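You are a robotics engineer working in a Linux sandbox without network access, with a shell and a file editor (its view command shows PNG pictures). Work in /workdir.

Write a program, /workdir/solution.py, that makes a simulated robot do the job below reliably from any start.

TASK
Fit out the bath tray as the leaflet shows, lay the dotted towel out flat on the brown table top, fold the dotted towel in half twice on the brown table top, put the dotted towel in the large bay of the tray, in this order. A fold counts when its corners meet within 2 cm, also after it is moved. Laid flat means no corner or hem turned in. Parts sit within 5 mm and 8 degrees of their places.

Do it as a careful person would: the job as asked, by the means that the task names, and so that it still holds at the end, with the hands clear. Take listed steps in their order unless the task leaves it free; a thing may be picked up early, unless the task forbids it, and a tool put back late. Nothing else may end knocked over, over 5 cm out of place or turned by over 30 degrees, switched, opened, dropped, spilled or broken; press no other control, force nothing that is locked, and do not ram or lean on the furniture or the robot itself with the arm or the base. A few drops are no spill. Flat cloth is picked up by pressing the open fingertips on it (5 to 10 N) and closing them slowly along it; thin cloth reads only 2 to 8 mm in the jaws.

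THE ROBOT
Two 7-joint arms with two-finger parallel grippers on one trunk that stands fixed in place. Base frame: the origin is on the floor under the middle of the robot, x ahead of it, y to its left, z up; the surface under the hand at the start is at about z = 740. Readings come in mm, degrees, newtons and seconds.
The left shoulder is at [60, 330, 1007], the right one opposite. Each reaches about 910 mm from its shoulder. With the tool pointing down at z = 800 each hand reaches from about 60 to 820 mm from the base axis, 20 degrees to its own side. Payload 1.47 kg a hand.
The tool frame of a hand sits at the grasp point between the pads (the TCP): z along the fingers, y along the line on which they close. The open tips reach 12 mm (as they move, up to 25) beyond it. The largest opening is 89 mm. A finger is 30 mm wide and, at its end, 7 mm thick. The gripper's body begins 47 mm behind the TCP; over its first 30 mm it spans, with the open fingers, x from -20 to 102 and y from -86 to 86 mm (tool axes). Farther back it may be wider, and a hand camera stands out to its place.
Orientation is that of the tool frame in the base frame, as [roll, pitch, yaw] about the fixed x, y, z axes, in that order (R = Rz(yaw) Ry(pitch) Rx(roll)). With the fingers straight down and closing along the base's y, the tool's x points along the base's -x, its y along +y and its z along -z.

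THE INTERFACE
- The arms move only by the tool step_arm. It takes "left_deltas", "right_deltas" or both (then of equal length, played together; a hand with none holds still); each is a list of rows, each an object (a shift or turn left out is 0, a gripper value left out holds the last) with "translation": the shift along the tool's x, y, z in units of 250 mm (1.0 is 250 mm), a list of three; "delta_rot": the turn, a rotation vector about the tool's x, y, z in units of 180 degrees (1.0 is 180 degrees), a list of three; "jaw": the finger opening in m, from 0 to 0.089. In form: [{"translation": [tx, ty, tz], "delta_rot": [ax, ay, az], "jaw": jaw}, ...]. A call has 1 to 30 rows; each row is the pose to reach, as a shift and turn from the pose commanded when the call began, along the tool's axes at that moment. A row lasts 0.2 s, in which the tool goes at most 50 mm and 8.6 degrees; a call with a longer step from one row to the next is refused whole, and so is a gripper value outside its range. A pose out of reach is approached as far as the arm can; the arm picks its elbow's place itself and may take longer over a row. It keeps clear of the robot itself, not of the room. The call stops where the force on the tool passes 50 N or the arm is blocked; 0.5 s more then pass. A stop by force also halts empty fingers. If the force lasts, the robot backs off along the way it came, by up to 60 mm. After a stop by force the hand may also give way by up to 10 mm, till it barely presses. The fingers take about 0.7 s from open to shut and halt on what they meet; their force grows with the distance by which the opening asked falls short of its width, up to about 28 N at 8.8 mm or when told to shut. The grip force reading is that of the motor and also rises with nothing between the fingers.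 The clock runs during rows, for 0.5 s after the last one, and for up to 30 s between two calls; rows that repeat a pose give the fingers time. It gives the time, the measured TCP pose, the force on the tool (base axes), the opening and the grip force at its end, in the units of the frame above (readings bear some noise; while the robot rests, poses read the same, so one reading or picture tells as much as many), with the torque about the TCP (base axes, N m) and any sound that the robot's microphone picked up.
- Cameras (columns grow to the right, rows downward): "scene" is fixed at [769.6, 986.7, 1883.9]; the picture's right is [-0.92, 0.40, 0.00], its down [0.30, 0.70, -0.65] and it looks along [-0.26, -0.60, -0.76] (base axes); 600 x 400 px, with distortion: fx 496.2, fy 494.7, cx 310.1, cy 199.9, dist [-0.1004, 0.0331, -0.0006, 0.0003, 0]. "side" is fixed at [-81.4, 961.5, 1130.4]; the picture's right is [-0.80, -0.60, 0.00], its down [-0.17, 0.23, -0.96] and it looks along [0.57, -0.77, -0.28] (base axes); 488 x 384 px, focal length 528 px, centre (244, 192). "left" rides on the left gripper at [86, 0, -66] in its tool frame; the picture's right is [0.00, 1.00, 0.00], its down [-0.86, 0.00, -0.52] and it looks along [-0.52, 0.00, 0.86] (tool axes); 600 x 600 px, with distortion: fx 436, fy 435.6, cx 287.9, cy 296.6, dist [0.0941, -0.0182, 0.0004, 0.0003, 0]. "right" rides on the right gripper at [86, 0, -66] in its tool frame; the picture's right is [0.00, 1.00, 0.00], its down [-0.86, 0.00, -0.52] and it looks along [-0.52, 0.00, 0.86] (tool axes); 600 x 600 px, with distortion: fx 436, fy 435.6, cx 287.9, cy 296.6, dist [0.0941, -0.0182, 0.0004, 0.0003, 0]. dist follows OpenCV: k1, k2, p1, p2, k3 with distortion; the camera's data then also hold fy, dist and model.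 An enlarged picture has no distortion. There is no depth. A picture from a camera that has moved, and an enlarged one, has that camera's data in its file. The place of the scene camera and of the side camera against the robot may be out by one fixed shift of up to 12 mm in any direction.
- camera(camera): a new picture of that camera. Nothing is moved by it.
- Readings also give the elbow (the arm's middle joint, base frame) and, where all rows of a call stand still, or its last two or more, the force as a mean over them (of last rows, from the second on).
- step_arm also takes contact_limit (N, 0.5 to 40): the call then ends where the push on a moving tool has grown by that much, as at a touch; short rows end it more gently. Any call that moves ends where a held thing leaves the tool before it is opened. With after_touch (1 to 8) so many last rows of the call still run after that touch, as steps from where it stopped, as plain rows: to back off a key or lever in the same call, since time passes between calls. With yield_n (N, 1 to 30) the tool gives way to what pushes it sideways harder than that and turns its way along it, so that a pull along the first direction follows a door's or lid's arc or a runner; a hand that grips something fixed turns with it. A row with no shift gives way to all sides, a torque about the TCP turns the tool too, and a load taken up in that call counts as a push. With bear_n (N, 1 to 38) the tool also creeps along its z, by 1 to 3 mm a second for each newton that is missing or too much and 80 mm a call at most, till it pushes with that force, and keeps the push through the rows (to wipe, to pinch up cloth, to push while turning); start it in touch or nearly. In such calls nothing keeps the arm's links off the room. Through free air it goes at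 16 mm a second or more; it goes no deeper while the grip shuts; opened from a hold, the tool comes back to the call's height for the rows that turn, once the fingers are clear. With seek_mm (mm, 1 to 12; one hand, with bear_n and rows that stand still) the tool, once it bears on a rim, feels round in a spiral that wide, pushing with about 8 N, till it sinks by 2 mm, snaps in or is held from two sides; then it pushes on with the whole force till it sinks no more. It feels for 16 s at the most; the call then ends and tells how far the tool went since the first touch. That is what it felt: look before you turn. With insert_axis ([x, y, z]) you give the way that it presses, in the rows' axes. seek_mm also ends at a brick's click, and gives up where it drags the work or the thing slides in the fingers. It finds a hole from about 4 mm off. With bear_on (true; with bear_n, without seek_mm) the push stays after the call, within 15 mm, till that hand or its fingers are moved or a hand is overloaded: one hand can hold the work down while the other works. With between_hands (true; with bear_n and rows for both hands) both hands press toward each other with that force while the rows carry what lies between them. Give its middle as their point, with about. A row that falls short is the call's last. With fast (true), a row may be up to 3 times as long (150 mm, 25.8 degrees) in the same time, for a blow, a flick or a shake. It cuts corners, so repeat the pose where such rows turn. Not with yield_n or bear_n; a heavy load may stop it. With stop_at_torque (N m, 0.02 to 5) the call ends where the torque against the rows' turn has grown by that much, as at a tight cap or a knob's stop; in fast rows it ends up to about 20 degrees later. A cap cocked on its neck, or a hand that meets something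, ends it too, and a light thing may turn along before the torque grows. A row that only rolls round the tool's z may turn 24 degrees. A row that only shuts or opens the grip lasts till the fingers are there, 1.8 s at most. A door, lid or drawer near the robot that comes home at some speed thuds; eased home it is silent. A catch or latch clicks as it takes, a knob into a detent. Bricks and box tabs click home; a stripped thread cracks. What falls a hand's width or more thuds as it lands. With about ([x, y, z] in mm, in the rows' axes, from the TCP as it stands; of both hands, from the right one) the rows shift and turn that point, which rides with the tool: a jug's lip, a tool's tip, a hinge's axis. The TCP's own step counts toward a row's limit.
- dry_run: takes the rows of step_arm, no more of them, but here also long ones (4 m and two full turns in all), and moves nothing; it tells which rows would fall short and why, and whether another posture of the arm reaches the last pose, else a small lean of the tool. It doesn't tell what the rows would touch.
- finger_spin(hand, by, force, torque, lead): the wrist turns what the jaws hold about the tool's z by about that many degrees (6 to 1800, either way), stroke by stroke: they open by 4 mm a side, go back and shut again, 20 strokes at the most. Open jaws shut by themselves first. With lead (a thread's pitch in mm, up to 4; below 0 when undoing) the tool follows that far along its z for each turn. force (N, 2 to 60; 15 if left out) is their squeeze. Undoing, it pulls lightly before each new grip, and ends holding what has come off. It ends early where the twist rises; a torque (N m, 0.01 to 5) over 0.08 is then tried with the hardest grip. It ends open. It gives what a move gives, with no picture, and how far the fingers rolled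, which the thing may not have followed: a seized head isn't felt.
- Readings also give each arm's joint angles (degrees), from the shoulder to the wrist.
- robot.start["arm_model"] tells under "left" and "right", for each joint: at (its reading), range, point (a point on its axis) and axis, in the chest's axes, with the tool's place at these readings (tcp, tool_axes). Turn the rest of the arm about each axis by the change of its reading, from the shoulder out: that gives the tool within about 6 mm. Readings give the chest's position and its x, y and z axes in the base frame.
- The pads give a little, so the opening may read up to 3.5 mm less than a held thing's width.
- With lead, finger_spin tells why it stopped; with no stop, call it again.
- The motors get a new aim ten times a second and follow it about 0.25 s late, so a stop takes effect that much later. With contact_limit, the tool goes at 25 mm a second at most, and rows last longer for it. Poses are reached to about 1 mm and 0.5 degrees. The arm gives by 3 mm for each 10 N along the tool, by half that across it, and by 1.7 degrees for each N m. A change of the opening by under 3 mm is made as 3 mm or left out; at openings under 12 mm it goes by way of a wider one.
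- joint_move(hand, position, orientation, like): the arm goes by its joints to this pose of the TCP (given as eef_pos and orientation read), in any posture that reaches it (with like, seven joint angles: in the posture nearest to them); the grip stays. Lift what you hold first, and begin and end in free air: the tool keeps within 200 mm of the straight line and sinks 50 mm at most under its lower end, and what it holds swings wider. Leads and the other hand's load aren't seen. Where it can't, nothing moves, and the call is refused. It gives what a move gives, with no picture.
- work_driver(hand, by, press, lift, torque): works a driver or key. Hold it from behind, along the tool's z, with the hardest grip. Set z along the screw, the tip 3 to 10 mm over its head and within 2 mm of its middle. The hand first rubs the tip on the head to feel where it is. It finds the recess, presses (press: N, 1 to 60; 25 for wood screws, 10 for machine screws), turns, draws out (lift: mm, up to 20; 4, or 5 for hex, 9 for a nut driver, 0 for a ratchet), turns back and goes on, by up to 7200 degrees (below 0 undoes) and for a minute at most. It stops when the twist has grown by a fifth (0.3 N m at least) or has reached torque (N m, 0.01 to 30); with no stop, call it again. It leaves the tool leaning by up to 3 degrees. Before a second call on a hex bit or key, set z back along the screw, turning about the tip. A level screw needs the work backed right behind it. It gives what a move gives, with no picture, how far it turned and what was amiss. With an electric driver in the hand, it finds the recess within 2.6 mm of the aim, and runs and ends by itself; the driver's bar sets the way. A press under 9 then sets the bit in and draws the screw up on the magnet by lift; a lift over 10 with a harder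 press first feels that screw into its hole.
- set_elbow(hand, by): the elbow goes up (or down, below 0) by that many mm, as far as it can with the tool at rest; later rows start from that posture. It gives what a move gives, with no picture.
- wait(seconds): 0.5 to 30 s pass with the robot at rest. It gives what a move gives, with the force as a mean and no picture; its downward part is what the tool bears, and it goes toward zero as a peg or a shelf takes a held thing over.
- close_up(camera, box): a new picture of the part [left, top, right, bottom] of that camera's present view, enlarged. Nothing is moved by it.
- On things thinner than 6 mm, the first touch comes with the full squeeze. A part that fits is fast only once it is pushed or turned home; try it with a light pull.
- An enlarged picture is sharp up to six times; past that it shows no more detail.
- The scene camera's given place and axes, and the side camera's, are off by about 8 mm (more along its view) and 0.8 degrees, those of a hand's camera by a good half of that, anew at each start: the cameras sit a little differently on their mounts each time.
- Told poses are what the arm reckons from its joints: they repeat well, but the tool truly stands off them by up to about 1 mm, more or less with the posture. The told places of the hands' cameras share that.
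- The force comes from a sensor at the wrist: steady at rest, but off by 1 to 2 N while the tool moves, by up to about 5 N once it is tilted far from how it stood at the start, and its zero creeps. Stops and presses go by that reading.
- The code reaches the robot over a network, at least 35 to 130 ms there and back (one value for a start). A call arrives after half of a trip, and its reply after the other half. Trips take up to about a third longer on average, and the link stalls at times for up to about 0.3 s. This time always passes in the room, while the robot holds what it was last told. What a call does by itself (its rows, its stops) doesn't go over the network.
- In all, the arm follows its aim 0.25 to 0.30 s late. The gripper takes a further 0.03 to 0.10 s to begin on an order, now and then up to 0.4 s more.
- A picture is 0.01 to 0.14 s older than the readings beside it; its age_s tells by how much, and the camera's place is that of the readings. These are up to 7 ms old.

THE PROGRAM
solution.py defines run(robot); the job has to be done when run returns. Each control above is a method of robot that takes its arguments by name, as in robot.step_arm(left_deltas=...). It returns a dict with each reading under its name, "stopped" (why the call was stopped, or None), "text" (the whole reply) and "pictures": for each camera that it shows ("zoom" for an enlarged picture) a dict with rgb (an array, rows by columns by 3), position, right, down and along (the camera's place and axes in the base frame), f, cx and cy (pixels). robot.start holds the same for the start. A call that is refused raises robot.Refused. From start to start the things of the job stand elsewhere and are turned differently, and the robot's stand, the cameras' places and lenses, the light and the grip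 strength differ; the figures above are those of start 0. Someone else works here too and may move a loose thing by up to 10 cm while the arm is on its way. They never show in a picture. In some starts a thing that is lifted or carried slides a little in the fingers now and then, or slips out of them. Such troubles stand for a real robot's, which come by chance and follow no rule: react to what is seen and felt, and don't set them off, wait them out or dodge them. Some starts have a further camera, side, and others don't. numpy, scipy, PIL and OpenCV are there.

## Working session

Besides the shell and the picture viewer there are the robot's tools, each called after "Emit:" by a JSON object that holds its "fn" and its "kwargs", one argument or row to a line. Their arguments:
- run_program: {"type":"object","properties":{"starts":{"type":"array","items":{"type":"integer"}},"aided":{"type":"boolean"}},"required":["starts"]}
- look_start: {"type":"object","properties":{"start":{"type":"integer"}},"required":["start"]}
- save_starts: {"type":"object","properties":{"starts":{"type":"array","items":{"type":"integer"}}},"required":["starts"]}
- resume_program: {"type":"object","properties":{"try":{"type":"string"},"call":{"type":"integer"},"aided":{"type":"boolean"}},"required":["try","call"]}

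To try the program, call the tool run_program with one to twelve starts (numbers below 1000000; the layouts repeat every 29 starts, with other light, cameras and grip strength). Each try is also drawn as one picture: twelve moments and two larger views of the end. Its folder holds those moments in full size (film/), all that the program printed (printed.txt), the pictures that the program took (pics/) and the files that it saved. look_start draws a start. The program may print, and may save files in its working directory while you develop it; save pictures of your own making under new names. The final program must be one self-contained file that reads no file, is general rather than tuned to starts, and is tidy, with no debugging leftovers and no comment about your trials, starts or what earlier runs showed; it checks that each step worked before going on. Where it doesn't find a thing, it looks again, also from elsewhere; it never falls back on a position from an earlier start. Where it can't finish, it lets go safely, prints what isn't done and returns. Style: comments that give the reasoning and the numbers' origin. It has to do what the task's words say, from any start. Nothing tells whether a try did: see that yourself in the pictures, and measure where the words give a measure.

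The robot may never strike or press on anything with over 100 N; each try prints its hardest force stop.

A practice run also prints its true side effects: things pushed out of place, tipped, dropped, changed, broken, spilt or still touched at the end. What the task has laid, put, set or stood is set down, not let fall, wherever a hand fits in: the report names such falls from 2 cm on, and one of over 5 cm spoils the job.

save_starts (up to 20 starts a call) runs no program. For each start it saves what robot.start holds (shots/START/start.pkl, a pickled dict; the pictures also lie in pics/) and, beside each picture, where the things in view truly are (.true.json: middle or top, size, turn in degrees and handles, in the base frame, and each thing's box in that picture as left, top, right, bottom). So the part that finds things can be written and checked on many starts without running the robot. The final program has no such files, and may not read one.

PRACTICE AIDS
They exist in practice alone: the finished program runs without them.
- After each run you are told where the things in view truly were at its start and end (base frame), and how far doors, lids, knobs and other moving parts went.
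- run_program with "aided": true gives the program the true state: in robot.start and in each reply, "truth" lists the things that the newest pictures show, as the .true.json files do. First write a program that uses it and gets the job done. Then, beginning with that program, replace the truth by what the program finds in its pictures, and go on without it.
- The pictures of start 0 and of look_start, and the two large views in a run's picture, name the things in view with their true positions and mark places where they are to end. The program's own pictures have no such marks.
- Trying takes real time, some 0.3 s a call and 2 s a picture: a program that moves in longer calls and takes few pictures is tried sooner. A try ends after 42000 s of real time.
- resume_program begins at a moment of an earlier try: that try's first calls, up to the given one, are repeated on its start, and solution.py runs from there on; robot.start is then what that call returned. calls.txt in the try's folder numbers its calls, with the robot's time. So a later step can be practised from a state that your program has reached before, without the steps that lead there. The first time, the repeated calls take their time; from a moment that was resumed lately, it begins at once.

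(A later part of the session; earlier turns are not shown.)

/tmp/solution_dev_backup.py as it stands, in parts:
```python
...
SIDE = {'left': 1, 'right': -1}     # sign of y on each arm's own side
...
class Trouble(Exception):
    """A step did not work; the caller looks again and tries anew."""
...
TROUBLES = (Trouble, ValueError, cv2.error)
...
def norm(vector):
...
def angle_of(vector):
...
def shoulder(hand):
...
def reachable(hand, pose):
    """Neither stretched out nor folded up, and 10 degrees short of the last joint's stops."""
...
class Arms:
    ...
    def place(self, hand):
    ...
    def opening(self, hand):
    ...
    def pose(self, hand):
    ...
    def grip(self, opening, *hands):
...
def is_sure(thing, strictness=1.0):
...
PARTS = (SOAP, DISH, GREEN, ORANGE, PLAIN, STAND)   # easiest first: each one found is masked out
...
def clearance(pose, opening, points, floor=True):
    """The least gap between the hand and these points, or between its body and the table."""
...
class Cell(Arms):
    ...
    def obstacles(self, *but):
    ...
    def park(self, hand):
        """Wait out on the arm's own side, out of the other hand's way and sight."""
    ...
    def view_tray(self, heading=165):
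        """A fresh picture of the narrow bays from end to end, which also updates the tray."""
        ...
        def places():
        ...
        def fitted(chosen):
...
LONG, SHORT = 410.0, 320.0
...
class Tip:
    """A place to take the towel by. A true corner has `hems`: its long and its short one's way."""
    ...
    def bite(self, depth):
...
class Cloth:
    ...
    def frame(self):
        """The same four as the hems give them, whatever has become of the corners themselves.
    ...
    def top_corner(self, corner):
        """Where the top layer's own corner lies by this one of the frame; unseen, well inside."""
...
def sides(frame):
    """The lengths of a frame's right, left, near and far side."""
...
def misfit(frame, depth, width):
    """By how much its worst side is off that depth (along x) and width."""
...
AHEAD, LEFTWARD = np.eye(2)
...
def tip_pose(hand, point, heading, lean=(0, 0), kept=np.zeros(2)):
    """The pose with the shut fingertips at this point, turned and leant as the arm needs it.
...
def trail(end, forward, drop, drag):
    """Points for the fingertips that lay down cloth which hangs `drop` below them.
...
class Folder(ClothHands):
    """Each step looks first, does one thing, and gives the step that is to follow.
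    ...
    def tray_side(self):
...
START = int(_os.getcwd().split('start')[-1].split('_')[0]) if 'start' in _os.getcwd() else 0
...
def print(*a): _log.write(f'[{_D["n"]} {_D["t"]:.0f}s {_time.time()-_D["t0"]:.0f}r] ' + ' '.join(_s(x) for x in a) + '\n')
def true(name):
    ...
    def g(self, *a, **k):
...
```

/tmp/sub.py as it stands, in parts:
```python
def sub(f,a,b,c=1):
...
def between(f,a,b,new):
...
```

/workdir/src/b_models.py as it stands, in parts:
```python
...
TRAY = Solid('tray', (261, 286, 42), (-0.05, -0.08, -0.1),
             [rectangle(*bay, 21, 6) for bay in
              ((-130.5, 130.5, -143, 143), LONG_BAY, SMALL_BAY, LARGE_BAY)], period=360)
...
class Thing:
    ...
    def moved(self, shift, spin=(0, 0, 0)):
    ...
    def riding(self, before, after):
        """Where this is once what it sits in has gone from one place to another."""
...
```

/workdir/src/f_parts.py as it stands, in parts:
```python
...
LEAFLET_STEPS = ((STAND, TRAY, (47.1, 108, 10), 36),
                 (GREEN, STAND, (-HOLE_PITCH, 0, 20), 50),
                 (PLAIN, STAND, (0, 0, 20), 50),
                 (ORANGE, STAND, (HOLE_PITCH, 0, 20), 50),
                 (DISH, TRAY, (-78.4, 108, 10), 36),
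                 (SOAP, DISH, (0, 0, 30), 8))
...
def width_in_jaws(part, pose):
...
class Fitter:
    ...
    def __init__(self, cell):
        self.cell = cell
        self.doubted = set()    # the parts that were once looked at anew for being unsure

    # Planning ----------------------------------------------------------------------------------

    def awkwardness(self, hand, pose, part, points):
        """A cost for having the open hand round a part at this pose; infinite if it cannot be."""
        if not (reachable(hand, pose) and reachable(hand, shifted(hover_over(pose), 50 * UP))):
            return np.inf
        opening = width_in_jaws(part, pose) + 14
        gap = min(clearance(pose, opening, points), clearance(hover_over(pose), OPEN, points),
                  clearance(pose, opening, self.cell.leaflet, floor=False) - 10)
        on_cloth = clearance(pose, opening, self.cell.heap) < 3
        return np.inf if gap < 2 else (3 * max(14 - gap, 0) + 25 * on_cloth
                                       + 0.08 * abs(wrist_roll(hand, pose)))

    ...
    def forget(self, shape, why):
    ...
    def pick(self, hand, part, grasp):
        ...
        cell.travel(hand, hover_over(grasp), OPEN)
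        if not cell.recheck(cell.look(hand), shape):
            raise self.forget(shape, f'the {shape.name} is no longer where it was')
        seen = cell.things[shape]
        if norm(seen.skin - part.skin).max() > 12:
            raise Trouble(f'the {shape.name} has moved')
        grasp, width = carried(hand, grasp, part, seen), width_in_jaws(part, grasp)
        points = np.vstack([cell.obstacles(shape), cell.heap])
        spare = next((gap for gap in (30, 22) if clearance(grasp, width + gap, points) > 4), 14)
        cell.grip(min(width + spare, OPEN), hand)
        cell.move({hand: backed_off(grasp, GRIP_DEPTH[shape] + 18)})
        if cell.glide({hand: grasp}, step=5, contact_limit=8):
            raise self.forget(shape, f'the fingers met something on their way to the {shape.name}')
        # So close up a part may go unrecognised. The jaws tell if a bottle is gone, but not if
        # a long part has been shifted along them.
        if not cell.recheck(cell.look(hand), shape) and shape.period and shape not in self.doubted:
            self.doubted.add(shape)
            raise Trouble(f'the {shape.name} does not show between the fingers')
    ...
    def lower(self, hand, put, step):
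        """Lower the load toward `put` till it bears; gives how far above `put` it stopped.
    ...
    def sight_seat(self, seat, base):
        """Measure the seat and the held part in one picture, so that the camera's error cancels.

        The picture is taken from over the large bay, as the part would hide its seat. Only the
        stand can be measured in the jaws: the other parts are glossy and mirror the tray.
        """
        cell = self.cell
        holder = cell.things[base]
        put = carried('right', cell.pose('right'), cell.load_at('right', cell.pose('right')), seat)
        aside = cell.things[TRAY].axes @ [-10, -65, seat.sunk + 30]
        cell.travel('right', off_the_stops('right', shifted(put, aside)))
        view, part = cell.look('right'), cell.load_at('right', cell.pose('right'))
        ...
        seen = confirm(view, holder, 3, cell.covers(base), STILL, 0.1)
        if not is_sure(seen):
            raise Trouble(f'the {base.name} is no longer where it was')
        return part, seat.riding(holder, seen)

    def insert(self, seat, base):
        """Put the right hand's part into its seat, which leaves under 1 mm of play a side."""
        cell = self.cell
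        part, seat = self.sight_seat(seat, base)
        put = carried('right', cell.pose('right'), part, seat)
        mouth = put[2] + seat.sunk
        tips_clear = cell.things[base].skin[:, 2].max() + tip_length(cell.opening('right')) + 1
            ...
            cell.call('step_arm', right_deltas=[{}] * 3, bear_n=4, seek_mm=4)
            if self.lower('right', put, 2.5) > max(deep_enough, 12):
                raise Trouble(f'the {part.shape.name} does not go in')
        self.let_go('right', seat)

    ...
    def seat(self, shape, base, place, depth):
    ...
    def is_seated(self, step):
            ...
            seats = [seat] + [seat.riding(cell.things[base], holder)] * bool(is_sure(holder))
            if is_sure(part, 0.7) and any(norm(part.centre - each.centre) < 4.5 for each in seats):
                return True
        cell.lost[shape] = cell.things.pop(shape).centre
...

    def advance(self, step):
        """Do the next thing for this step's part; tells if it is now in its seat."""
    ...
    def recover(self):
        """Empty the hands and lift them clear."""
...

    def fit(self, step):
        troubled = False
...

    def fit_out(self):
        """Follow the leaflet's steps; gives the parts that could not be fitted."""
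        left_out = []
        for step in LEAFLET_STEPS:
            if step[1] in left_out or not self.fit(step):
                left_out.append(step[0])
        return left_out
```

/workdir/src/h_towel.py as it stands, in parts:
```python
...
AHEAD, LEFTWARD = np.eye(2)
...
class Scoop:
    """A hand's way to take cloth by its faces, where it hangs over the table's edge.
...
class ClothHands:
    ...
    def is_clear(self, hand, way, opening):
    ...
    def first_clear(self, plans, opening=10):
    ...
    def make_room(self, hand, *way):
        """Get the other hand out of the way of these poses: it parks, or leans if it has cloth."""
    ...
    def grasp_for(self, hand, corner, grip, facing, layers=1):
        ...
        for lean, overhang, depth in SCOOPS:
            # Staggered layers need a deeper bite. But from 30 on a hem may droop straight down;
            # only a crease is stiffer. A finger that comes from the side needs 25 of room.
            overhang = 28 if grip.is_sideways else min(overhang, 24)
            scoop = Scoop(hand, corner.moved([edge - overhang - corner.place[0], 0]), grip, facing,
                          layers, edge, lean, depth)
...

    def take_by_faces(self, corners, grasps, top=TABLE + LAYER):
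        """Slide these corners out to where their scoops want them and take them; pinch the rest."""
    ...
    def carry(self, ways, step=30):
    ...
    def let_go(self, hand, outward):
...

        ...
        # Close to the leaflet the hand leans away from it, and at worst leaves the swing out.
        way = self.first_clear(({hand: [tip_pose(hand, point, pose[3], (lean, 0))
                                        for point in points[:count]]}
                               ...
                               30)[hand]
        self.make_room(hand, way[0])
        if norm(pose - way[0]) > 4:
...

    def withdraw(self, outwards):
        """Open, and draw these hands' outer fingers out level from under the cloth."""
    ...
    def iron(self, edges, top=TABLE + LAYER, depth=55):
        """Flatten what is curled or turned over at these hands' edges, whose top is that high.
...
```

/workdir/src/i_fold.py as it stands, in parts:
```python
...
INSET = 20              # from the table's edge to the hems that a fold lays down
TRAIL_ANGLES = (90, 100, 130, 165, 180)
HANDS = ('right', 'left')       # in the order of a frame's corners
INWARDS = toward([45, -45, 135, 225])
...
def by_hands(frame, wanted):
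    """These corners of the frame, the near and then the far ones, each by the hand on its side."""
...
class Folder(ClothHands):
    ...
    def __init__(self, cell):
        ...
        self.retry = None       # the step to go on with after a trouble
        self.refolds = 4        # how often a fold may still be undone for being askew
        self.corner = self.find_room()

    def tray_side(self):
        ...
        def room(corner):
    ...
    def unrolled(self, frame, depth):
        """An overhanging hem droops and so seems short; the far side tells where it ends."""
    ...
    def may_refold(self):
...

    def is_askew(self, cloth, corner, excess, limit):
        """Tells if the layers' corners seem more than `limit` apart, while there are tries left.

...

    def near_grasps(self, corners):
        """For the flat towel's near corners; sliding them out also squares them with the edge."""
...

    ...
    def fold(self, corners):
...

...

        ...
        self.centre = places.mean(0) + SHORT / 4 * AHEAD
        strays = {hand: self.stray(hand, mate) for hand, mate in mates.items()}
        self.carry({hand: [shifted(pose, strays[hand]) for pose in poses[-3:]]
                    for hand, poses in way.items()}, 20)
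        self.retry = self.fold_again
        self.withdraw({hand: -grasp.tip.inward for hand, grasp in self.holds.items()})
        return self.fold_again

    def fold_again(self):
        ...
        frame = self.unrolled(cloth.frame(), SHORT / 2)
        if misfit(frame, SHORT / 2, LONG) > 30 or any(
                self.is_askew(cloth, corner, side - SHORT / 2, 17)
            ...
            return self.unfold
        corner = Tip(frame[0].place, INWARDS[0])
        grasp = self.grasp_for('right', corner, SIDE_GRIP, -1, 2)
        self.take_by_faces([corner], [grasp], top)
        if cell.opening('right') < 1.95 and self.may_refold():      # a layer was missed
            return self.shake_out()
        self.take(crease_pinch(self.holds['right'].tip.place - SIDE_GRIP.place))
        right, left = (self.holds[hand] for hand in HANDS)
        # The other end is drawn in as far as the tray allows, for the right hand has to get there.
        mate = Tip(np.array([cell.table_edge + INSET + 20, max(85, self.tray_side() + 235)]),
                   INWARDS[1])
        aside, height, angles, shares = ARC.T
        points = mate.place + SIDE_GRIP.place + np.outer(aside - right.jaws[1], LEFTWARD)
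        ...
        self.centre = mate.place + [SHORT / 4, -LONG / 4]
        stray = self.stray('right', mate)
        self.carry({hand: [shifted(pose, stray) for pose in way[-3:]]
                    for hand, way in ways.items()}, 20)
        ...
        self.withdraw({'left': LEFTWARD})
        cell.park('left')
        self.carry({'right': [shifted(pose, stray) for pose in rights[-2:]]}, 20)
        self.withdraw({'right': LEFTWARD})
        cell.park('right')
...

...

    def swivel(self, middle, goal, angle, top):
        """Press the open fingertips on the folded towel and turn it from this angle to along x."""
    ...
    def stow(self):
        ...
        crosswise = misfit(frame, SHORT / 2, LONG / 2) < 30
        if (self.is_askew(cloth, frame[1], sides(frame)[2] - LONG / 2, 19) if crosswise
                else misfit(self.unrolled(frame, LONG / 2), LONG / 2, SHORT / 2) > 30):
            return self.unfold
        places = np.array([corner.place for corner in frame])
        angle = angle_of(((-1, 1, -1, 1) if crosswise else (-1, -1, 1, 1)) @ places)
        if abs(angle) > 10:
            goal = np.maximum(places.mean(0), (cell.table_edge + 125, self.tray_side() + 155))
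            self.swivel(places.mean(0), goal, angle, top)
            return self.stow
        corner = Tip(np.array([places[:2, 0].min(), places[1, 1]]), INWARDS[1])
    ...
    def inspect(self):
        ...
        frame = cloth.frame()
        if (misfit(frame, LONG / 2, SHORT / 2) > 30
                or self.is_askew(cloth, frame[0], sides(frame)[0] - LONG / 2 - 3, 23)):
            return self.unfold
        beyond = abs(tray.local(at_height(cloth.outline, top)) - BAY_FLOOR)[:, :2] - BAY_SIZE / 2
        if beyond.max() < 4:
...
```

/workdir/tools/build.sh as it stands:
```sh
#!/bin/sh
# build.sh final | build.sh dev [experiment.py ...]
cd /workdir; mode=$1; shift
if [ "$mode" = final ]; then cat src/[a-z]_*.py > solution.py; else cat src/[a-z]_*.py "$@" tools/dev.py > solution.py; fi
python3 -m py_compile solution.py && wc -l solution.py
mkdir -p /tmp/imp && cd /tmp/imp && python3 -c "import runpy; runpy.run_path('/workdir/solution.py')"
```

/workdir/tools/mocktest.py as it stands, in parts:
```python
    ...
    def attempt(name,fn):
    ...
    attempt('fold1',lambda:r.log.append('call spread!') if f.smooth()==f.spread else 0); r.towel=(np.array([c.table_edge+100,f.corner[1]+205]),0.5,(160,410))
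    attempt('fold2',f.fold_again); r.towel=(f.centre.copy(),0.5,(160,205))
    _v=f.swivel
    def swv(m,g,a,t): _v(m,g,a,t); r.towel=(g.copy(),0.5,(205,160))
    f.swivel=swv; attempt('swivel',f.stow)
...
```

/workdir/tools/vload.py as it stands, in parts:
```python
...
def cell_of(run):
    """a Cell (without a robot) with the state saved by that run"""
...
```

```bash
cd /workdir; cat > /tmp/t1.py <<'E'
exec(open('/workdir/tools/vload.py').read())
import glob
for run in sorted(glob.glob('/workdir/runs/04[78]_*')):
    run=run.split('/')[-1]
    try: c=cell_of(run)
    except Exception as e: continue
    f=Folder(c); out=[]
    for hand in SIDE:
        outward=SIDE[hand]*LEFTWARD
        for roll in (-150,-100,0,100,150):
            def with_roll(point):
                return tip_pose(hand, point, angle_of(point - shoulder(hand)) + SIDE[hand] * (180 + roll))
            end = np.array([f.corner[0] - 190, f.tray_side() + 330]) + 235 * outward
            res=''
            for drag in (20,-50,-110):
                w=list(map(with_roll, trail(end, outward, 390, drag)))
                pts=c.obstacles()
                bad=[f'{k}{"r" if not reachable(hand,p) else "c"}' for k,p in enumerate(w) if not reachable(hand,p) or clearance(p,10,pts)<=2]
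                if not bad: res='ok'; break
                res=''.join(bad)
            out.append(res)
    print(run,c.table_edge,round(f.tray_side()),c.leaflet[[0,29],:2].round().tolist(),out)
E
python3 /tmp/t1.py
```

```text
047_start270 394.9472965231728 -157 [[715.0, -337.0], [759.0, 85.0]] ['ok', 'ok', 'ok', 'ok', 'ok', 'ok', 'ok', 'ok', 'ok', 'ok']
047_start271 244.9707958613099 -257 [[628.0, -356.0], [606.0, 68.0]] ['ok', 'ok', 'ok', 'ok', 'ok', 'ok', 'ok', 'ok', 'ok', 'ok']
047_start272 394.8240880870976 -206 [[795.0, -371.0], [817.0, 53.0]] ['ok', 'ok', 'ok', 'ok', 'ok', 'ok', 'ok', 'ok', 'ok', 'ok']
047_start274 393.91971292493565 -306 [[842.0, -326.0], [864.0, 98.0]] ['ok', 'ok', 'ok', 'ok', 'ok', 'ok', 'ok', 'ok', 'ok', 'ok']
047_start277 246.92485054058614 -157 [[643.0, -311.0], [577.0, 107.0]] ['ok', 'ok', 'ok', 'ok', 'ok', 'ok', 'ok', 'ok', 'ok', 'ok']
047_start283 394.81665214997815 -306 [[769.0, -305.0], [747.0, 119.0]] ['ok', 'ok', 'ok', 'ok', 'ok', 'ok', 'ok', 'ok', 'ok', 'ok']
047_start287 296.19865065945544 -206 [[776.0, -388.0], [645.0, 16.0]] ['ok', 'ok', 'ok', 'ok', 'ok', 'ok', 'ok', 'ok', 'ok', 'ok']
047_start288 297.0020077554659 -306 [[702.0, -301.0], [780.0, 115.0]] ['ok', 'ok', 'ok', 'ok', 'ok', 'ok', 'ok', 'ok', 'ok', 'ok']
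047_start290 296.6503445582249 -107 [[652.0, -274.0], [685.0, 148.0]] ['ok', 'ok', 'ok', 'ok', 'ok', 'ok', 'ok', 'ok', 'ok', 'ok']
047_start292 195.7697255907775 -107 [[630.0, -110.0], [608.0, 314.0]] ['ok', 'ok', 'ok', 'ok', 'ok', 'ok', 'ok', 'ok', 'ok', 'ok']
047_start293 344.77022310851805 -203 [[753.0, -390.0], [698.0, 30.0]] ['ok', 'ok', 'ok', 'ok', 'ok', 'ok', 'ok', 'ok', 'ok', 'ok']
047_start295 343.4864352085947 -256 [[725.0, -338.0], [736.0, 86.0]] ['ok', 'ok', 'ok', 'ok', 'ok', 'ok', 'ok', 'ok', 'ok', 'ok']
048_start296 344.82093978076443 -308 [[762.0, -506.0], [696.0, -88.0]] ['ok', 'ok', 'ok', 'ok', 'ok', 'ok', 'ok', 'ok', 'ok', 'ok']
048_start297 395.03448803085405 -257 [[820.0, -412.0], [786.0, 10.0]] ['ok', 'ok', 'ok', 'ok', 'ok', 'ok', 'ok', 'ok', 'ok', 'ok']
048_start298 396.16080604462474 -157 [[885.0, -320.0], [874.0, 104.0]] ['ok', 'ok', 'ok', 'ok', 'ok', 'ok', 'ok', 'ok', 'ok', 'ok']
048_start300 245.34736729878432 -268 [[625.0, -347.0], [603.0, 77.0]] ['ok', 'ok', 'ok', 'ok', 'ok', 'ok', 'ok', 'ok', 'ok', 'ok']
048_start302 393.8340329468775 -158 [[751.0, -317.0], [817.0, 101.0]] ['ok', 'ok', 'ok', 'ok', 'ok', 'ok', 'ok', 'ok', 'ok', 'ok']
048_start304 295.4351854496306 -207 [[780.0, -202.0], [735.0, 220.0]] ['ok', 'ok', 'ok', 'ok', 'ok', 'ok', 'ok', 'ok', 'ok', 'ok']
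048_start305 346.0713403355248 -156 [[782.0, -103.0], [816.0, 319.0]] ['ok', 'ok', 'ok', 'ok', 'ok', 'ok', 'ok', 'ok', 'ok', 'ok']
048_start307 393.61193136889153 -207 [[740.0, -236.0], [881.0, 164.0]] ['ok', 'ok', 'ok', 'ok', 'ok', 'ok', 'ok', 'ok', 'ok', 'ok']
048_start310 345.1293819207192 -206 [[743.0, -345.0], [799.0, 75.0]] ['ok', 'ok', 'ok', 'ok', 'ok', '3c4c', '3c4c', '3c4c', '3c4c', '3c4c']
048_start311 395.32496924866814 -306 [[849.0, -347.0], [860.0, 77.0]] ['ok', 'ok', 'ok', 'ok', 'ok', 'ok', 'ok', 'ok', 'ok', 'ok']
048_start316 294.7209889001541 -207 [[777.0, -391.0], [646.0, 13.0]] ['ok', 'ok', 'ok', 'ok', 'ok', 'ok', 'ok', 'ok', 'ok', 'ok']
048_start320 344.66237368200876 -156 [[752.0, -143.0], [741.0, 281.0]] ['ok', 'ok', 'ok', 'ok', 'ok', 'ok', 'ok', 'ok', 'ok', 'ok']
```

```bash
cd /workdir; cat tools/sub.py; cp -r src old/src_053; cat > /tmp/e.py <<'E'
exec(open('/workdir/tools/sub.py').read())
P='src/f_parts.py'
sub(P,"""        self.doubted = set()    # the parts that were once looked at anew for being unsure
""","""        self.doubted = set()    # the parts that were once looked at anew for being unsure
        self.fitted = {TRAY}
""")
sub(P,"""        opening = width_in_jaws(part, pose) + 14
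""","""        opening = width_in_jaws(part, pose) + 8
""")
sub(P,"(3 * max(14 - gap, 0) + 25 * on_cloth","(3 * max(17 - gap, 0) + 25 * on_cloth")
sub(P,"""        spare = next((gap for gap in (30, 22) if clearance(grasp, width + gap, points) > 4), 14)
""","""        spare = next((gap for gap in (30, 22, 14) if clearance(grasp, width + gap, points) > 3), 9)
""")
sub(P,"""        if not is_sure(seen):
            raise Trouble(f'the {base.name} is no longer where it was')
        return part, seat.riding(holder, seen)
""","""        if not is_sure(seen):
            if base is not TRAY and not any(step[0] in self.fitted for step in LEAFLET_STEPS
                                            if step[1] is base):
                self.fitted.remove(base)
                self.forget(base, '')
            raise Trouble(f'the {base.name} is no longer where it was')
        # A poor match is only half believed.
        sighted = seat.riding(holder, seen)
        return part, sighted.moved((seat.centre - sighted.centre) / 2 * (not is_sure(seen, 1.25)))
""")
sub(P,"""            if self.lower('right', put, 2.5) > max(deep_enough, 12):
""","""            # One side may have sunk in while the other still rests on the rim.
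            tolerated = 6 if base is TRAY else max(deep_enough, 12)
            if self.lower('right', put, 2.5) > tolerated:
""")
sub(P,"""            if is_sure(part, 0.7) and any(norm(part.centre - each.centre) < 4.5 for each in seats):
""","""            if part.score > 0.58 and any(norm(part.centre - each.centre) < 4.5 for each in seats):
""")
between(P,"    def fit(self, step):","        return left_out\n","""    def fit_out(self):
        \"\"\"Follow the leaflet's steps; gives the parts that could not be fitted.\"\"\"
        tries, troubled = dict.fromkeys(PARTS, 12), False
        while steps := [step for step in LEAFLET_STEPS if step[0] not in self.fitted
                        and step[1] in self.fitted and tries[step[0]]]:
            shape = steps[0][0]
            tries[shape] -= 1
            try:
                if troubled:
                    self.recover()
                    self.cell.view_tray()
                troubled = False
                if self.advance(steps[0]):
                    self.fitted.add(shape)
            except TROUBLES as trouble:
                print(f'Trying again: {trouble}.')
                troubled = True
        with contextlib.suppress(*TROUBLES):
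            self.recover()
        return [shape for shape in PARTS if shape not in self.fitted]
""")
E
python3 /tmp/e.py; tail -30 src/f_parts.py; python3 --version; grep -n "def riding" -A8 src/b_models.py; grep -n "def moved" -A8 src/b_models.py
```

```text
def sub(f,a,b,c=1):
    f='/workdir/'+f; s=open(f).read(); assert a in s,(f,a); open(f,'w').write(s.replace(a,b,c))
def between(f,a,b,new):
    f='/workdir/'+f; s=open(f).read(); i=s.index(a); j=s.index(b,i+1) if b else len(s); open(f,'w').write(s[:i]+new+s[j:])
                    if cell.place(hand)[2] < TABLE + 130:       # it may still be in its seat
                        cell.move({hand: shifted(cell.pose(hand), 60 * UP)}, step=20)
                    self.put_aside(hand)
                else:
                    cell.lost[cell.loads.pop(hand).shape] = cell.place(hand)
            if cell.place(hand)[2] < TABLE + 130:
                cell.grip(min(cell.opening(hand) + 14, OPEN), hand)
                cell.glide({hand: hover_over(cell.pose(hand))})

    def fit_out(self):
        """Follow the leaflet's steps; gives the parts that could not be fitted."""
        tries, troubled = dict.fromkeys(PARTS, 12), False
        while steps := [step for step in LEAFLET_STEPS if step[0] not in self.fitted
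                        and step[1] in self.fitted and tries[step[0]]]:
            shape = steps[0][0]
            tries[shape] -= 1
            try:
                if troubled:
                    self.recover()
                    self.cell.view_tray()
                troubled = False
                if self.advance(steps[0]):
                    self.fitted.add(shape)
            except TROUBLES as trouble:
                print(f'Trying again: {trouble}.')
                troubled = True
        with contextlib.suppress(*TROUBLES):
            self.recover()
        return [shape for shape in PARTS if shape not in self.fitted]
        return left_out
Python 3.13.15
162:    def riding(self, before, after):
163-        """Where this is once what it sits in has gone from one place to another."""
164-        return Thing(self.shape, after.world(before.local(self.centre)),
165-                     after.axes @ before.axes.T @ self.axes, self.sunk)
159:    def moved(self, shift, spin=(0, 0, 0)):
160-        return Thing(self.shape, self.centre + shift, turn(spin) @ self.axes, self.sunk)
161-
162-    def riding(self, before, after):
163-        """Where this is once what it sits in has gone from one place to another."""
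164-        return Thing(self.shape, after.world(before.local(self.centre)),
165-                     after.axes @ before.axes.T @ self.axes, self.sunk)
```

```bash
cd /workdir; for r in runs/048*; do echo $r; grep -E "askew|^\[[^]]*\] TOP|DONE|> (fold_again|stow|inspect|unfold)" $r/log.txt | awk '/> fold_again/{on=1} on{print}' | grep -B1 -A0 -E "askew|DONE" | grep -v "^--" | sed -E 's/ open .*sides/ sides/; s/ tips.*//; s/^\[[^]]*\] +//' | cut -c1-170 | head -12; done
```

```text
runs/048_start296
TOP view75 area 0.514 [[388,434,741],[387,439,748],[369,27,750],[374,28,747]] sides [158,158,414,415] blunt [1,2,1,1]
askew False [-2.1,-0.9] 1.2 -1.5
askew False [-1.9,4.0] 1.6 -2.0
TOP view84 area 0.253 [[384,67,741],[383,69,743],[394,74,745],[386,62,750]] sides [161,155,202,204] blunt [1,1,0,2]
askew False [0.7,-3.9] 0.9 -2.9
TOP view89 area 0.254 [[446,-573,747],[438,-567,748],[435,-561,749],[443,-559,760]] sides [204,198,163,157] blunt [9,2,2,1]
askew False [3.2,8.6] 9.2 -4.1
DONE gap 19.3 xy 16.3
runs/048_start297
TOP view77 area 0.516 [[446,361,741],[444,363,749],[434,-45,759],[438,-41,750]] sides [157,158,413,416] blunt [2,2,2,1]
askew False [-3.3,-2.3] 1.7 -2.8
askew False [2.5,2.6] 1.8 -1.7
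TOP view86 area 0.255 [[446,66,741],[442,66,745],[450,72,750],[446,55,750]] sides [161,157,205,203] blunt [1,6,1,2]
askew False [1.1,-11.5] 5.5 0.3
TOP view91 area 0.260 [[501,-522,748],[492,-513,750],[488,-513,756],[502,-509,760]] sides [211,199,165,155] blunt [8,0,1,0]
askew False [11.9,9.1] 7.6 3.5
DONE gap 17.7 xy 15.8
runs/048_start298
TOP view70 area 0.519 [[426,-58,741],[418,-60,743],[431,350,743],[431,347,741]] sides [161,159,411,417] blunt [1,1,1,2]
askew False [0.4,-1.5] 0.8 0.9
askew False [-1.0,0.3] 1.2 -1.1
TOP view79 area 0.253 [[452,64,749],[444,70,745],[442,65,743],[442,64,741]] sides [157,157,207,201] blunt [2,2,0,2]
askew False [9.6,-4.2] 2.2 2.5
TOP view84 area 0.256 [[489,-403,755],[484,-408,751],[489,-408,750],[494,-412,747]] sides [209,201,158,158] blunt [1,2,3,1]
askew False [3.8,5.4] 0.8 0.5
DONE gap 13.0 xy 10.8
runs/048_start300
TOP view307 area 0.510 [[256,92,741],[265,97,743],[272,491,746],[282,503,741]] sides [157,165,414,406] blunt [3,12,5,0]
askew False [0.6,3.8] 3.1 -3.2
askew False [-0.4,-12.7] 11.8 4.6
TOP view309 area 0.525 [[221,95,731],[229,95,740],[274,491,746],[285,502,741]] sides [163,165,415,417] blunt [8,12,1,1]
askew False [6.9,0.7] 2.2 3.1
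askew False [-1.8,-12.9] 11.9 5.0
TOP view311 area 0.521 [[221,95,731],[229,95,740],[274,491,746],[285,502,741]] sides [157,165,415,417] blunt [5,12,2,1]
askew False [3.0,1.5] -0.9 -0.7
askew False [-1.7,-12.8] 11.8 5.4
runs/048_start302
TOP view60 area 0.516 [[444,365,741],[444,366,742],[425,-42,750],[433,-45,747]] sides [160,159,413,415] blunt [1,3,1,2]
askew False [-2.6,2.4] 1.2 0.4
askew False [3.5,3.8] 3.4 -0.8
TOP view69 area 0.255 [[440,72,741],[436,69,742],[443,75,751],[445,67,760]] sides [159,160,206,201] blunt [1,7,2,3]
askew False [10.0,-8.1] 6.7 1.4
TOP view74 area 0.258 [[497,-418,747],[492,-411,747],[488,-408,754],[494,-400,766]] sides [209,201,161,156] blunt [4,2,1,1]
askew False [6.5,9.7] 4.1 0.9
DONE gap 26.3 xy 18.2
runs/048_start304
TOP view66 area 0.513 [[334,53,749],[337,55,747],[336,459,741],[339,462,746]] sides [158,158,411,415] blunt [1,1,1,1]
askew False [-1.0,-2.4] 0.8 -2.3
askew False [1.0,1.8] 0.5 -2.3
TOP view75 area 0.260 [[328,69,748],[326,57,754],[331,62,741],[332,65,742]] sides [160,166,206,201] blunt [3,3,1,1]
askew False [-0.1,-8.5] 3.2 0.7
runs/048_start305
TOP view60 area 0.510 [[387,13,741],[386,18,741],[392,425,741],[401,414,755]] sides [157,159,410,414] blunt [2,8,2,3]
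askew False [-2.2,-6.2] 1.6 -2.8
askew True [1.2,-14.2] 8.3 -1.5
runs/048_start307
TOP view60 area 0.508 [[431,-54,744],[436,-56,743],[440,346,741],[450,341,754]] sides [160,158,410,413] blunt [2,10,0,1]
askew False [-1.2,-1.0] 2.5 -0.5
askew True [-6.3,-23.6] 9.5 -2.2
TOP view96 area 0.513 [[425,-65,744],[426,-50,750],[427,347,749],[421,344,741]] sides [157,161,409,413] blunt [0,4,1,2]
askew True [17.5,17.8] 0.4 -3.2
runs/048_start310
TOP view154 area 0.510 [[356,47,748],[338,58,751],[365,437,741],[374,430,743]] sides [165,158,389,412] blunt [8,4,2,3]
askew False [19.5,-3.5] 2.2 5.0
askew False [9.3,-2.9] 3.5 -1.8
TOP view175 area 0.493 [[371,48,741],[372,50,754],[389,426,747],[395,426,741]] sides [159,158,382,414] blunt [1,1,0,1]
askew False [2.6,-0.1] 1.5 -0.8
askew False [-2.8,0.3] 0.6 -2.4
runs/048_start311
TOP view111 area 0.509 [[457,-53,764],[450,-57,741],[442,346,741],[457,336,758]] sides [160,156,407,418] blunt [5,5,1,1]
askew False [1.7,6.6] 4.5 0.3
askew True [17.8,-17.6] 4.8 -3.6
runs/048_start316
TOP view66 area 0.517 [[339,464,741],[338,467,747],[332,57,746],[331,55,741]] sides [158,159,412,417] blunt [0,0,2,1]
askew False [-2.0,0.8] 0.4 -2.4
askew False [-0.3,4.0] 0.3 -1.4
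TOP view75 area 0.262 [[332,70,741],[328,72,742],[327,84,741],[330,95,742]] sides [162,158,209,211] blunt [1,4,0,3]
askew False [3.8,1.8] 3.6 3.6
TOP view125 area 0.517 [[341,474,741],[340,475,747],[334,66,744],[338,64,741]] sides [163,157,417,415] blunt [3,2,1,3]
askew False [-0.4,1.9] 3.3 2.5
askew False [-1.1,-1.0] 2.1 -3.0
TOP view134 area 0.262 [[348,65,741],[347,65,748],[357,76,748],[362,63,761]] sides [158,163,214,200] blunt [2,13,1,3]
askew False [10.9,-4.7] 12.6 8.7
runs/048_start320
TOP view62 area 0.515 [[391,419,741],[386,421,742],[380,11,754],[383,16,750]] sides [159,161,412,416] blunt [0,1,3,2]
askew False [-0.2,-1.6] 0.3 -1.3
askew False [0.8,2.0] 0.8 0.8
TOP view71 area 0.257 [[396,61,741],[391,62,742],[400,64,748],[387,47,757]] sides [161,161,204,203] blunt [2,4,1,2]
askew False [-2.3,-13.4] 3.7 -1.0
```

```bash
cd /workdir; cat > /tmp/e.py <<'E'
exec(open('/workdir/tools/sub.py').read())
P='src/f_parts.py'
sub(P,"        return left_out\n","")
between(P,"            if base is not TRAY and not any(","        # A poor match","""            why = f'the {base.name} is no longer where it was'
            if base is TRAY or self.fitted & {step[0] for step in LEAFLET_STEPS if step[1] is base}:
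                raise Trouble(why)
            self.fitted.remove(base)        # its own step comes up again
            raise self.forget(base, why)
""")
H='src/h_towel.py'
between(H,"            # Staggered layers need a deeper bite.","            scoop = Scoop(hand, corner.moved","""            # Staggered layers need a deeper bite, but from 30 on a hem may droop straight down.
            # A finger that comes from the side needs 25 of room.
            overhang = 28 if grip.is_sideways else min(overhang, 21 + 3 * layers)
""")
between(H,"        way = self.first_clear(({hand: [tip_pose(hand, point, pose[3], (lean, 0))","        self.make_room(hand, way[0])","""        ways = ([tip_pose(hand, point, pose[3], (lean, 0)) for point in points[:count]]
                for count in (9, 6) for lean in (0, 10, 20, 30))
        way = next((way for way in ways if self.is_clear(hand, way, 30)), [pose] * 5)
""")
F='src/i_fold.py'
between(F,"    def is_askew(self","    def near_grasps","""    def gap(self, cloth, corner, excess):
        \"\"\"About how far apart the layers' corners are; over the table's edge there is no telling.

        A short top layer shows as such; a long one adds half of its excess to the folded towel.
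        \"\"\"
        gap = max(norm(cloth.top_corner(corner) - corner.place) + 3, corner.missing + 4, 2 * excess)
        return gap * (corner.place[0] > self.cell.table_edge)

""")
sub(F,"""        strays = {hand: self.stray(hand, mate) for hand, mate in mates.items()}
""","""        strays = {hand: self.stray(hand, mate) + FIRST_LEAD for hand, mate in mates.items()}
""")
sub(F,"""        self.retry = self.fold_again
""","""        self.retry, self.touch_ups = self.fold_again, []
""")
between(F,"        if misfit(frame, SHORT / 2, LONG) > 30 or any(","        corner = Tip(frame[0].place, INWARDS[0])","""        if misfit(frame, SHORT / 2, LONG) > 30:
            return self.unfold
        gaps = [self.gap(cloth, frame[k], sides(frame)[k] - SHORT / 2) for k in (0, 1)]
        curled = [k for k in (0, 1) if gaps[k] > 13 and self.touch_ups.count(k) < 1 + (gaps[k] > 19)]
        if curled:
            self.touch_ups += curled
            self.iron(next(by_hands(frame, curled)), top)
            return self.fold_again
        if max(gaps) > 19 and self.may_refold():
            return self.unfold
""")
sub(F,"""        stray = self.stray('right', mate)
""","""        self.by_hems = False
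        stray = self.stray('right', mate) + SECOND_LEAD
""")
between(F,"        if (self.is_askew(cloth, frame[1], sides(frame)[2]","        places = np.array([corner.place for corner in frame])\n        angle","""        if (self.gap(cloth, frame[1], sides(frame)[2] - LONG / 2) > 21 and self.may_refold()
                if crosswise and not self.by_hems else
                not crosswise and misfit(self.unrolled(frame, LONG / 2), LONG / 2, SHORT / 2) > 30):
            return self.unfold
""")
sub(F,"""        if abs(angle) > 10:
            goal = np.maximum(places.mean(0), (cell.table_edge + 125, self.tray_side() + 155))
            self.swivel(places.mean(0), goal, angle, top)
""","""        if abs(angle) > 10:
            self.swivel(places.mean(0), angle - 180 * (crosswise and self.by_hems), top)
""")
sub(F,"""    def swivel(self, middle, goal, angle, top):""","""    def swivel(self, middle, angle, top):""")
sub(F,"""        cell.park('left')
        start, end = (np.array(""","""        cell.park('left')
        goal = np.maximum(middle, (cell.table_edge + 125, self.tray_side() + 155))
        start, end = (np.array(""")
sub(F,"""        self.take_by_faces([corner], [grasp], top)
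        self.carry({'right': lift + way[:-1]})
""","""        self.take_by_faces([corner], [grasp], top)
        if grasp.lean and cell.opening('right') > 8.5 and not self.by_hems:
            # The crease has bunched up, and its inner layers would slide out of the outer one.
            self.by_hems = True
            self.withdraw({'right': -AHEAD})
            self.swivel(grasp.tip.bite(LONG / 4), -90, top)
            return self.stow
        self.carry({'right': lift + way[:-1]})
""")
between(F,"        if (misfit(frame, LONG / 2, SHORT / 2) > 30\n","        beyond = abs(","""        side = int(self.by_hems)    # the corners are now at the near right, or else the far left
        gap = self.gap(cloth, frame[3 * side], sides(frame)[side] - LONG / 2 - 3)
        if misfit(frame, LONG / 2, SHORT / 2) > 30 or gap > 23 and self.may_refold():
            return self.unfold
""")
sub(F,"""        self.refolds = 4        # how often a fold may still be undone for being askew
""","""        self.refolds = 4        # how often a fold may still be undone for being askew
        self.by_hems = False    # whether the folded towel is taken by its hems, not by its crease
""")
sub(F,"""TRAIL_ANGLES =""","""FIRST_LEAD, SECOND_LEAD = np.array([(0, 4, 0), (-7, 2, 0)])
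TRAIL_ANGLES =""")
E
python3 /tmp/e.py; cat > exp/b3.py <<'E'
LIMIT, PICS = 3600, 0
HEMS = lambda: START % 2
_inspect = Folder.inspect
def inspect(self):
    r = _inspect(self)
    c = np.array(true('dotted towel')['own_corners'], float); print('DONE' if r is None else 'NOTDONE', 'hems', self.by_hems, 'gap', norm(c[:, None] - c).max(), 'xy', norm((c[:, None] - c)[..., :2]).max())
    return r
Folder.inspect = inspect
_gap = Folder.gap
def gap(self, cloth, corner, excess):
    r = _gap(self, cloth, corner, excess); print('  askew', r, cloth.top_corner(corner) - corner.place, corner.missing, excess); return r
Folder.gap = gap
_fa = Folder.fold_again
def fold_again(self):
    global SECOND_LEAD
    if HEMS(): SECOND_LEAD = np.array([4., 4, 0])
    r = _fa(self)
    if HEMS(): self.by_hems = True
    return r
Folder.fold_again = fold_again
E
sh tools/build.sh dev exp/r.py exp/g1.py exp/b3.py; cat tools/mock.py | head -70
```

```text
3037 solution.py
"""kinematic stand-in for the robot: catches coding errors and infeasible plans before a long run"""
exec(open('/workdir/tools/vload.py').read())
class Mock:
    class Refused(Exception): pass
    def __init__(s, edge, ty):
        s.p={'left':np.array([460,270,1031,180,0,0.]),'right':np.array([460,-270,1031,-180,0,0.])}; s.w={h:88.7 for h in SIDE}; s.t=0; s.n=0
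        s.towel=(np.array([edge+175,ty+260]),3,(320,410)); s.spans=[]; s.log=[]
        s.start=s.reply(); s.start['pictures']={}
    def reply(s,stopped=None):
        r={'stopped':stopped,'time_s':s.t,'text':''}
        for h,p in s.p.items():
            r.update({h+'_eef_pos':p[:3].tolist(),h+'_orientation':Rotation.from_matrix(tool_axes(p)).as_euler('xyz',degrees=True).tolist(),h+'_gripper_width':s.w[h],h+'_contact_force':[0,0,3],h+'_finger_force':0,h+'_elbow':(shoulder(h)+[0,0,297]).tolist(),h+'_joint angles':[0]*6+[wrist_roll(h,p)]})
        return r
    def step_arm(s,contact_limit=None,**k):
        base={h:s.p[h].copy() for h in SIDE if h+'_deltas' in k}; s.t+=.6; s.n+=1
        for i in range(len(k[next(iter(base))+'_deltas'])):
            s.t+=.2
            for h,b in base.items():
                row=k[h+'_deltas'][i]; A=tool_axes(b)
                q=pose_from(b[:3]+A@np.array(row.get('translation',[0,0,0]))*250,A@turn(np.array(row.get('delta_rot',[0,0,0]))*180),s.p[h][3])
                ang=np.degrees(Rotation.from_matrix(tool_axes(q)@tool_axes(s.p[h]).T).magnitude())
                if norm((q-s.p[h])[:3])>50*(1+2*k.get('fast',0)) or ang>8.6*(1+2*k.get('fast',0)): raise s.Refused(f'row {i} too long')
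                if not 0<spare_reach(h,q)<520 or abs(wrist_roll(h,q))>172: s.log.append(f'call {s.n} {h} {q.round()} spare {spare_reach(h,q):.0f} roll {wrist_roll(h,q):.0f}')
                s.p[h]=q
                if 'jaw' in row: s.w[h]=max(row['jaw']*1000,2.5)
            g=clearance(s.p['left'],s.w['left'],np.vstack(hand_parts(s.p['right'],s.w['right'])),floor=False)
            if g<8: s.log.append(f'call {s.n} hands {g:.0f} {s.p["left"].round()} {s.p["right"].round()} {s.w}')
            W={h:(p[:3]-247*tool_axes(p)[:,2]) for h,p in s.p.items()}; g=min(norm((np.linspace(W[h],shoulder(h))-W[OTHER[h]])[:,:2]).min() for h in SIDE)
            if g<118: s.log.append(f'call {s.n} arms {g:.0f} {s.p["left"].round()} {s.p["right"].round()}')
            for h in base:
                g=clearance(s.p[h],s.w[h],np.vstack([s.cell.obstacles(),PLATE]),floor=s.p[h][0]>s.cell.table_edge+35)
                if g<2: s.log.append(f'call {s.n} {h} {s.p[h].round()} gap {g:.0f}')
            if contact_limit and len(base)==2 and s.spans and norm((s.p['left']-s.p['right'])[:3])>s.spans[0]: s.spans.pop(0); return s.reply('touch')
            if contact_limit and any(s.p[h][2]-tip_length(s.w[h])<TABLE+2 for h in base): return s.reply('touch')
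        return s.reply()
    def joint_move(s,hand,position,orientation,like):
        s.p[hand]=in_range(hand,pose_from(position,Rotation.from_euler('xyz',orientation,degrees=True).as_matrix(),0)); return s.reply()
    def wait(s,seconds): return s.reply()
    def camera(s,camera):
        p=s.p[camera]; A=tool_axes(p); pic=dict(position=p[:3]+A@LENS,right=A@[0,1,0],down=A@[-.857,0,-.515],along=A@[-.515,0,.857],f=436,cx=300,cy=300)
        x,y=np.meshgrid(*[(np.arange(1200)+.5-600)/872]*2); d=x[...,None]*pic['right']+y[...,None]*pic['down']+pic['along']
        P=(pic['position']+d*((743-pic['position'][2])/np.minimum(d[...,2:],-.01)))[...,:2]-s.towel[0]
        v=P@toward(s.towel[1])+s.towel[2][0]/2; u=P@toward(s.towel[1]+90)+s.towel[2][1]/2
        inside=(u>0)&(v>0)&(v<s.towel[2][0])&(u<s.towel[2][1]); odd=u//13.666%2
        dot=(np.hypot(u%13.666-6.83,(v+6.83*odd)%13.666-6.83)<3.3)&(v>3.5)&(v<s.towel[2][0]-3.5)
        im=np.where(inside[...,None],np.where(dot[...,None],[30,45,95],[235,230,215]),[130,92,70]).astype(np.uint8)
        pic['rgb']=cv2.GaussianBlur(cv2.resize(im,(600,600),interpolation=cv2.INTER_AREA),(0,0),.6)
        r=s.reply(); r['pictures']={camera:pic}; return r
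def mock_cell(edge,ty,footR,footL):
    r=Mock(edge,ty); c=r.cell=Cell(r); c.table_edge=edge; c.things[TRAY]=Thing(TRAY,[edge+180,ty-143,761],np.eye(3))
    for st in LEAFLET_STEPS: c.things[st[0]]=Fitter(c).seat(*st)
    a,b=np.add(footR,[edge,ty]),np.add(footL,[edge,ty]); sh,ac=grid(np.linspace(0,1,22),np.linspace(-212,212,30)).T
    c.leaflet=np.vstack([np.stack([sh*155,ac,sh*265],1),np.stack([sh*193,ac,0*sh],1)])@turn(UP*(angle_of(b-a)-90)).T+at_height((a+b)/2,TABLE)
    c.walls=np.vstack([grid([edge+700], np.arange(ty-513, 800, 40), range(740,1400,40)),grid(np.arange(100, edge+700, 40), [ty-513], range(740,1400,40))])
    c.heap=at_height([r.towel[0]],760)
    for cam in c.cameras.values(): cam.table_tones=tones(np.array([130,92,70.]))
    return r,c
CASES=pickle.load(open('/workdir/tools/rooms.pkl','rb'))
```

```bash
cd /workdir; cat > /tmp/e.py <<'E'
exec(open('/workdir/tools/sub.py').read())
F='src/i_fold.py'
between(F,"        if (self.gap(cloth, frame[1], sides(frame)[2]","        places = np.array([corner.place for corner in frame])\n        angle","""        if crosswise:
            if self.gap(cloth, frame[1], sides(frame)[2] - LONG / 2) > 21 and self.may_refold():
                return self.unfold
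        elif misfit(self.unrolled(frame, LONG / 2), LONG / 2, SHORT / 2) > 30:
            return self.unfold
""")
M='tools/mocktest.py'
sub(M,"def swv(m,g,a,t): _v(m,g,a,t); r.towel=(g.copy(),0.5,(205,160))","def swv(m,a,t): _v(m,a,t); r.towel=(f.centre.copy(),0.5,(205,160))")
sub(M,"    _v=f.swivel\n","    _v=f.swivel; f.by_hems=bool(int(os.environ.get('HEMS',0)))\n")
sub(M,"    attempt('fold2',f.fold_again);","    f.touch_ups=[0,0,1,1]*int(os.environ.get('NOIRON',0)); attempt('fold2',lambda:[f.fold_again() for _ in range(1)]);")
E
python3 /tmp/e.py; sed -i 's/^LIMIT, PICS = 3600, 0/LIMIT, PICS = 3400, 0\nFolder.may_refold = lambda self: print("WOULD REFOLD")/' exp/b3.py; (time NOIRON=1 HEMS=1 python3 tools/mocktest.py 2>&1 | cut -c1-200 | head -70) 2>&1
```

```text
## 0 (295.0, -107.0) [630.  53.] [ 15. 160.] cpu 0.8 [45, 45]w [44, 44] [45]w [29] w [44] [45]g [-35.  -0.] sim 237 cpu 15
## 1 (345.0, -157.0) [683.   3.] [ 18. 160.] cpu 0.6 [45, 45]w [44, 44] [45]w [29] w [44] [45]g [-25.   0.] sim 236 cpu 15
## 2 (195.0, -107.0) [542.  73.] [ 27. 180.] cpu 0.8 [0, 45]w [44, 44] 
    fold1 call 8 left [227. 442. 762. 225.  -0.   0.] spare 524 roll 11
    fold1 call 9 left [209. 442. 815. 225.  -0.   0.] spare 526 roll 8[0]w [29] w [44] 
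    fold2 call 43 right [230. 133. 870.  -0.  -0. -45.] gap 1[0]g [-35.   0.] sim 217 cpu 15
## 3 (345.0, -207.0) [668.  13.] [  3. 220.] cpu 0.5 [45, 45]w [44, 44] [45]w [29] w [44] [45]g [-25.   0.] sim 239 cpu 15
## 4 (395.0, -257.0) [721. -57.] [  6. 200.] cpu 0.5 [45, 45]w [44, 44] [45]w [29] w [44] [45]g [-15.   0.] sim 239 cpu 16
## 7 (395.0, -257.0) [733. -57.] [ 18. 200.] cpu 0.4 [45, 45]w [44, 44] [45]w [29] w [44] [45]g [-15.   0.] sim 239 cpu 16
## 9 (395.0, -157.0) [718. -57.] [  3. 100.] cpu 0.5 [45, 45]w [44, 44] [45]w [29] w [44] [45]g [-15.   0.] sim 234 cpu 15
## 10 (245.0, -257.0) [571.  63.] [  6. 320.] cpu 0.6 [35, 45]w [44, 44] [45]w [29] w [44] [35]g [-35.  -0.] sim 242 cpu 16
## 14 (295.0, -207.0) [642.  53.] [ 27. 260.] cpu 0.5 [45, 45]w [44, 44] [45]w [29] w [44] [45]g [-35.   0.] sim 241 cpu 16
## 16 (245.0, -157.0) [565.  63.] [  0. 220.] cpu 0.6 [35, 45]w [44, 44] [45]w [29] w [44] [35]g [-35.   0.] sim 240 cpu 15
## 17 (395.0, -207.0) [736. -67.] [ 21. 140.] cpu 0.5 [45, 45]w [44, 44] [45]w [29] w [44] [45]g [-15.   0.] sim 235 cpu 15
## 20 (345.0, -207.0) [692.  13.] [ 27. 220.] cpu 0.5 [45, 45]w [44, 44] [45]w [29] w [44] [45]g [-25.   0.] sim 238 cpu 15
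## 21 (395.0, -307.0) [742. -67.] [ 27. 240.] cpu 0.5 [45, 45]w [44, 44] [45]w [29] w [44] [45]g [-15.   0.] sim 240 cpu 16
## 22 (395.0, -307.0) [718. -67.] [  3. 240.] cpu 0.5 [45, 45]w [44, 44] [45]w [29] w [44] [45]g [-15.   0.] sim 240 cpu 16
## 23 (395.0, -257.0) [742. -57.] [ 27. 200.] cpu 0.6 [45, 45]w [44, 44] [45]w [29] w [44] [45]g [-15.   0.] sim 239 cpu 16
## 24 (395.0, -157.0) [742. -57.] [ 27. 100.] cpu 0.4 [45, 45]w [44, 44] [45]w [29] w [44] [45]g [-15.   0.] sim 235 cpu 15
## 26 (295.0, -207.0) [627.  53.] [ 12. 260.] cpu 0.7 [45, 45]w [44, 44] [45]w [29] w [44] [45]g [-35.   0.] sim 240 cpu 16

real	4m23.567s
user	3m56.151s
sys	0m26.657s
```

```bash
cd /workdir; sh tools/build.sh dev exp/r.py exp/g1.py exp/b3.py
```

```text
3039 solution.py
```

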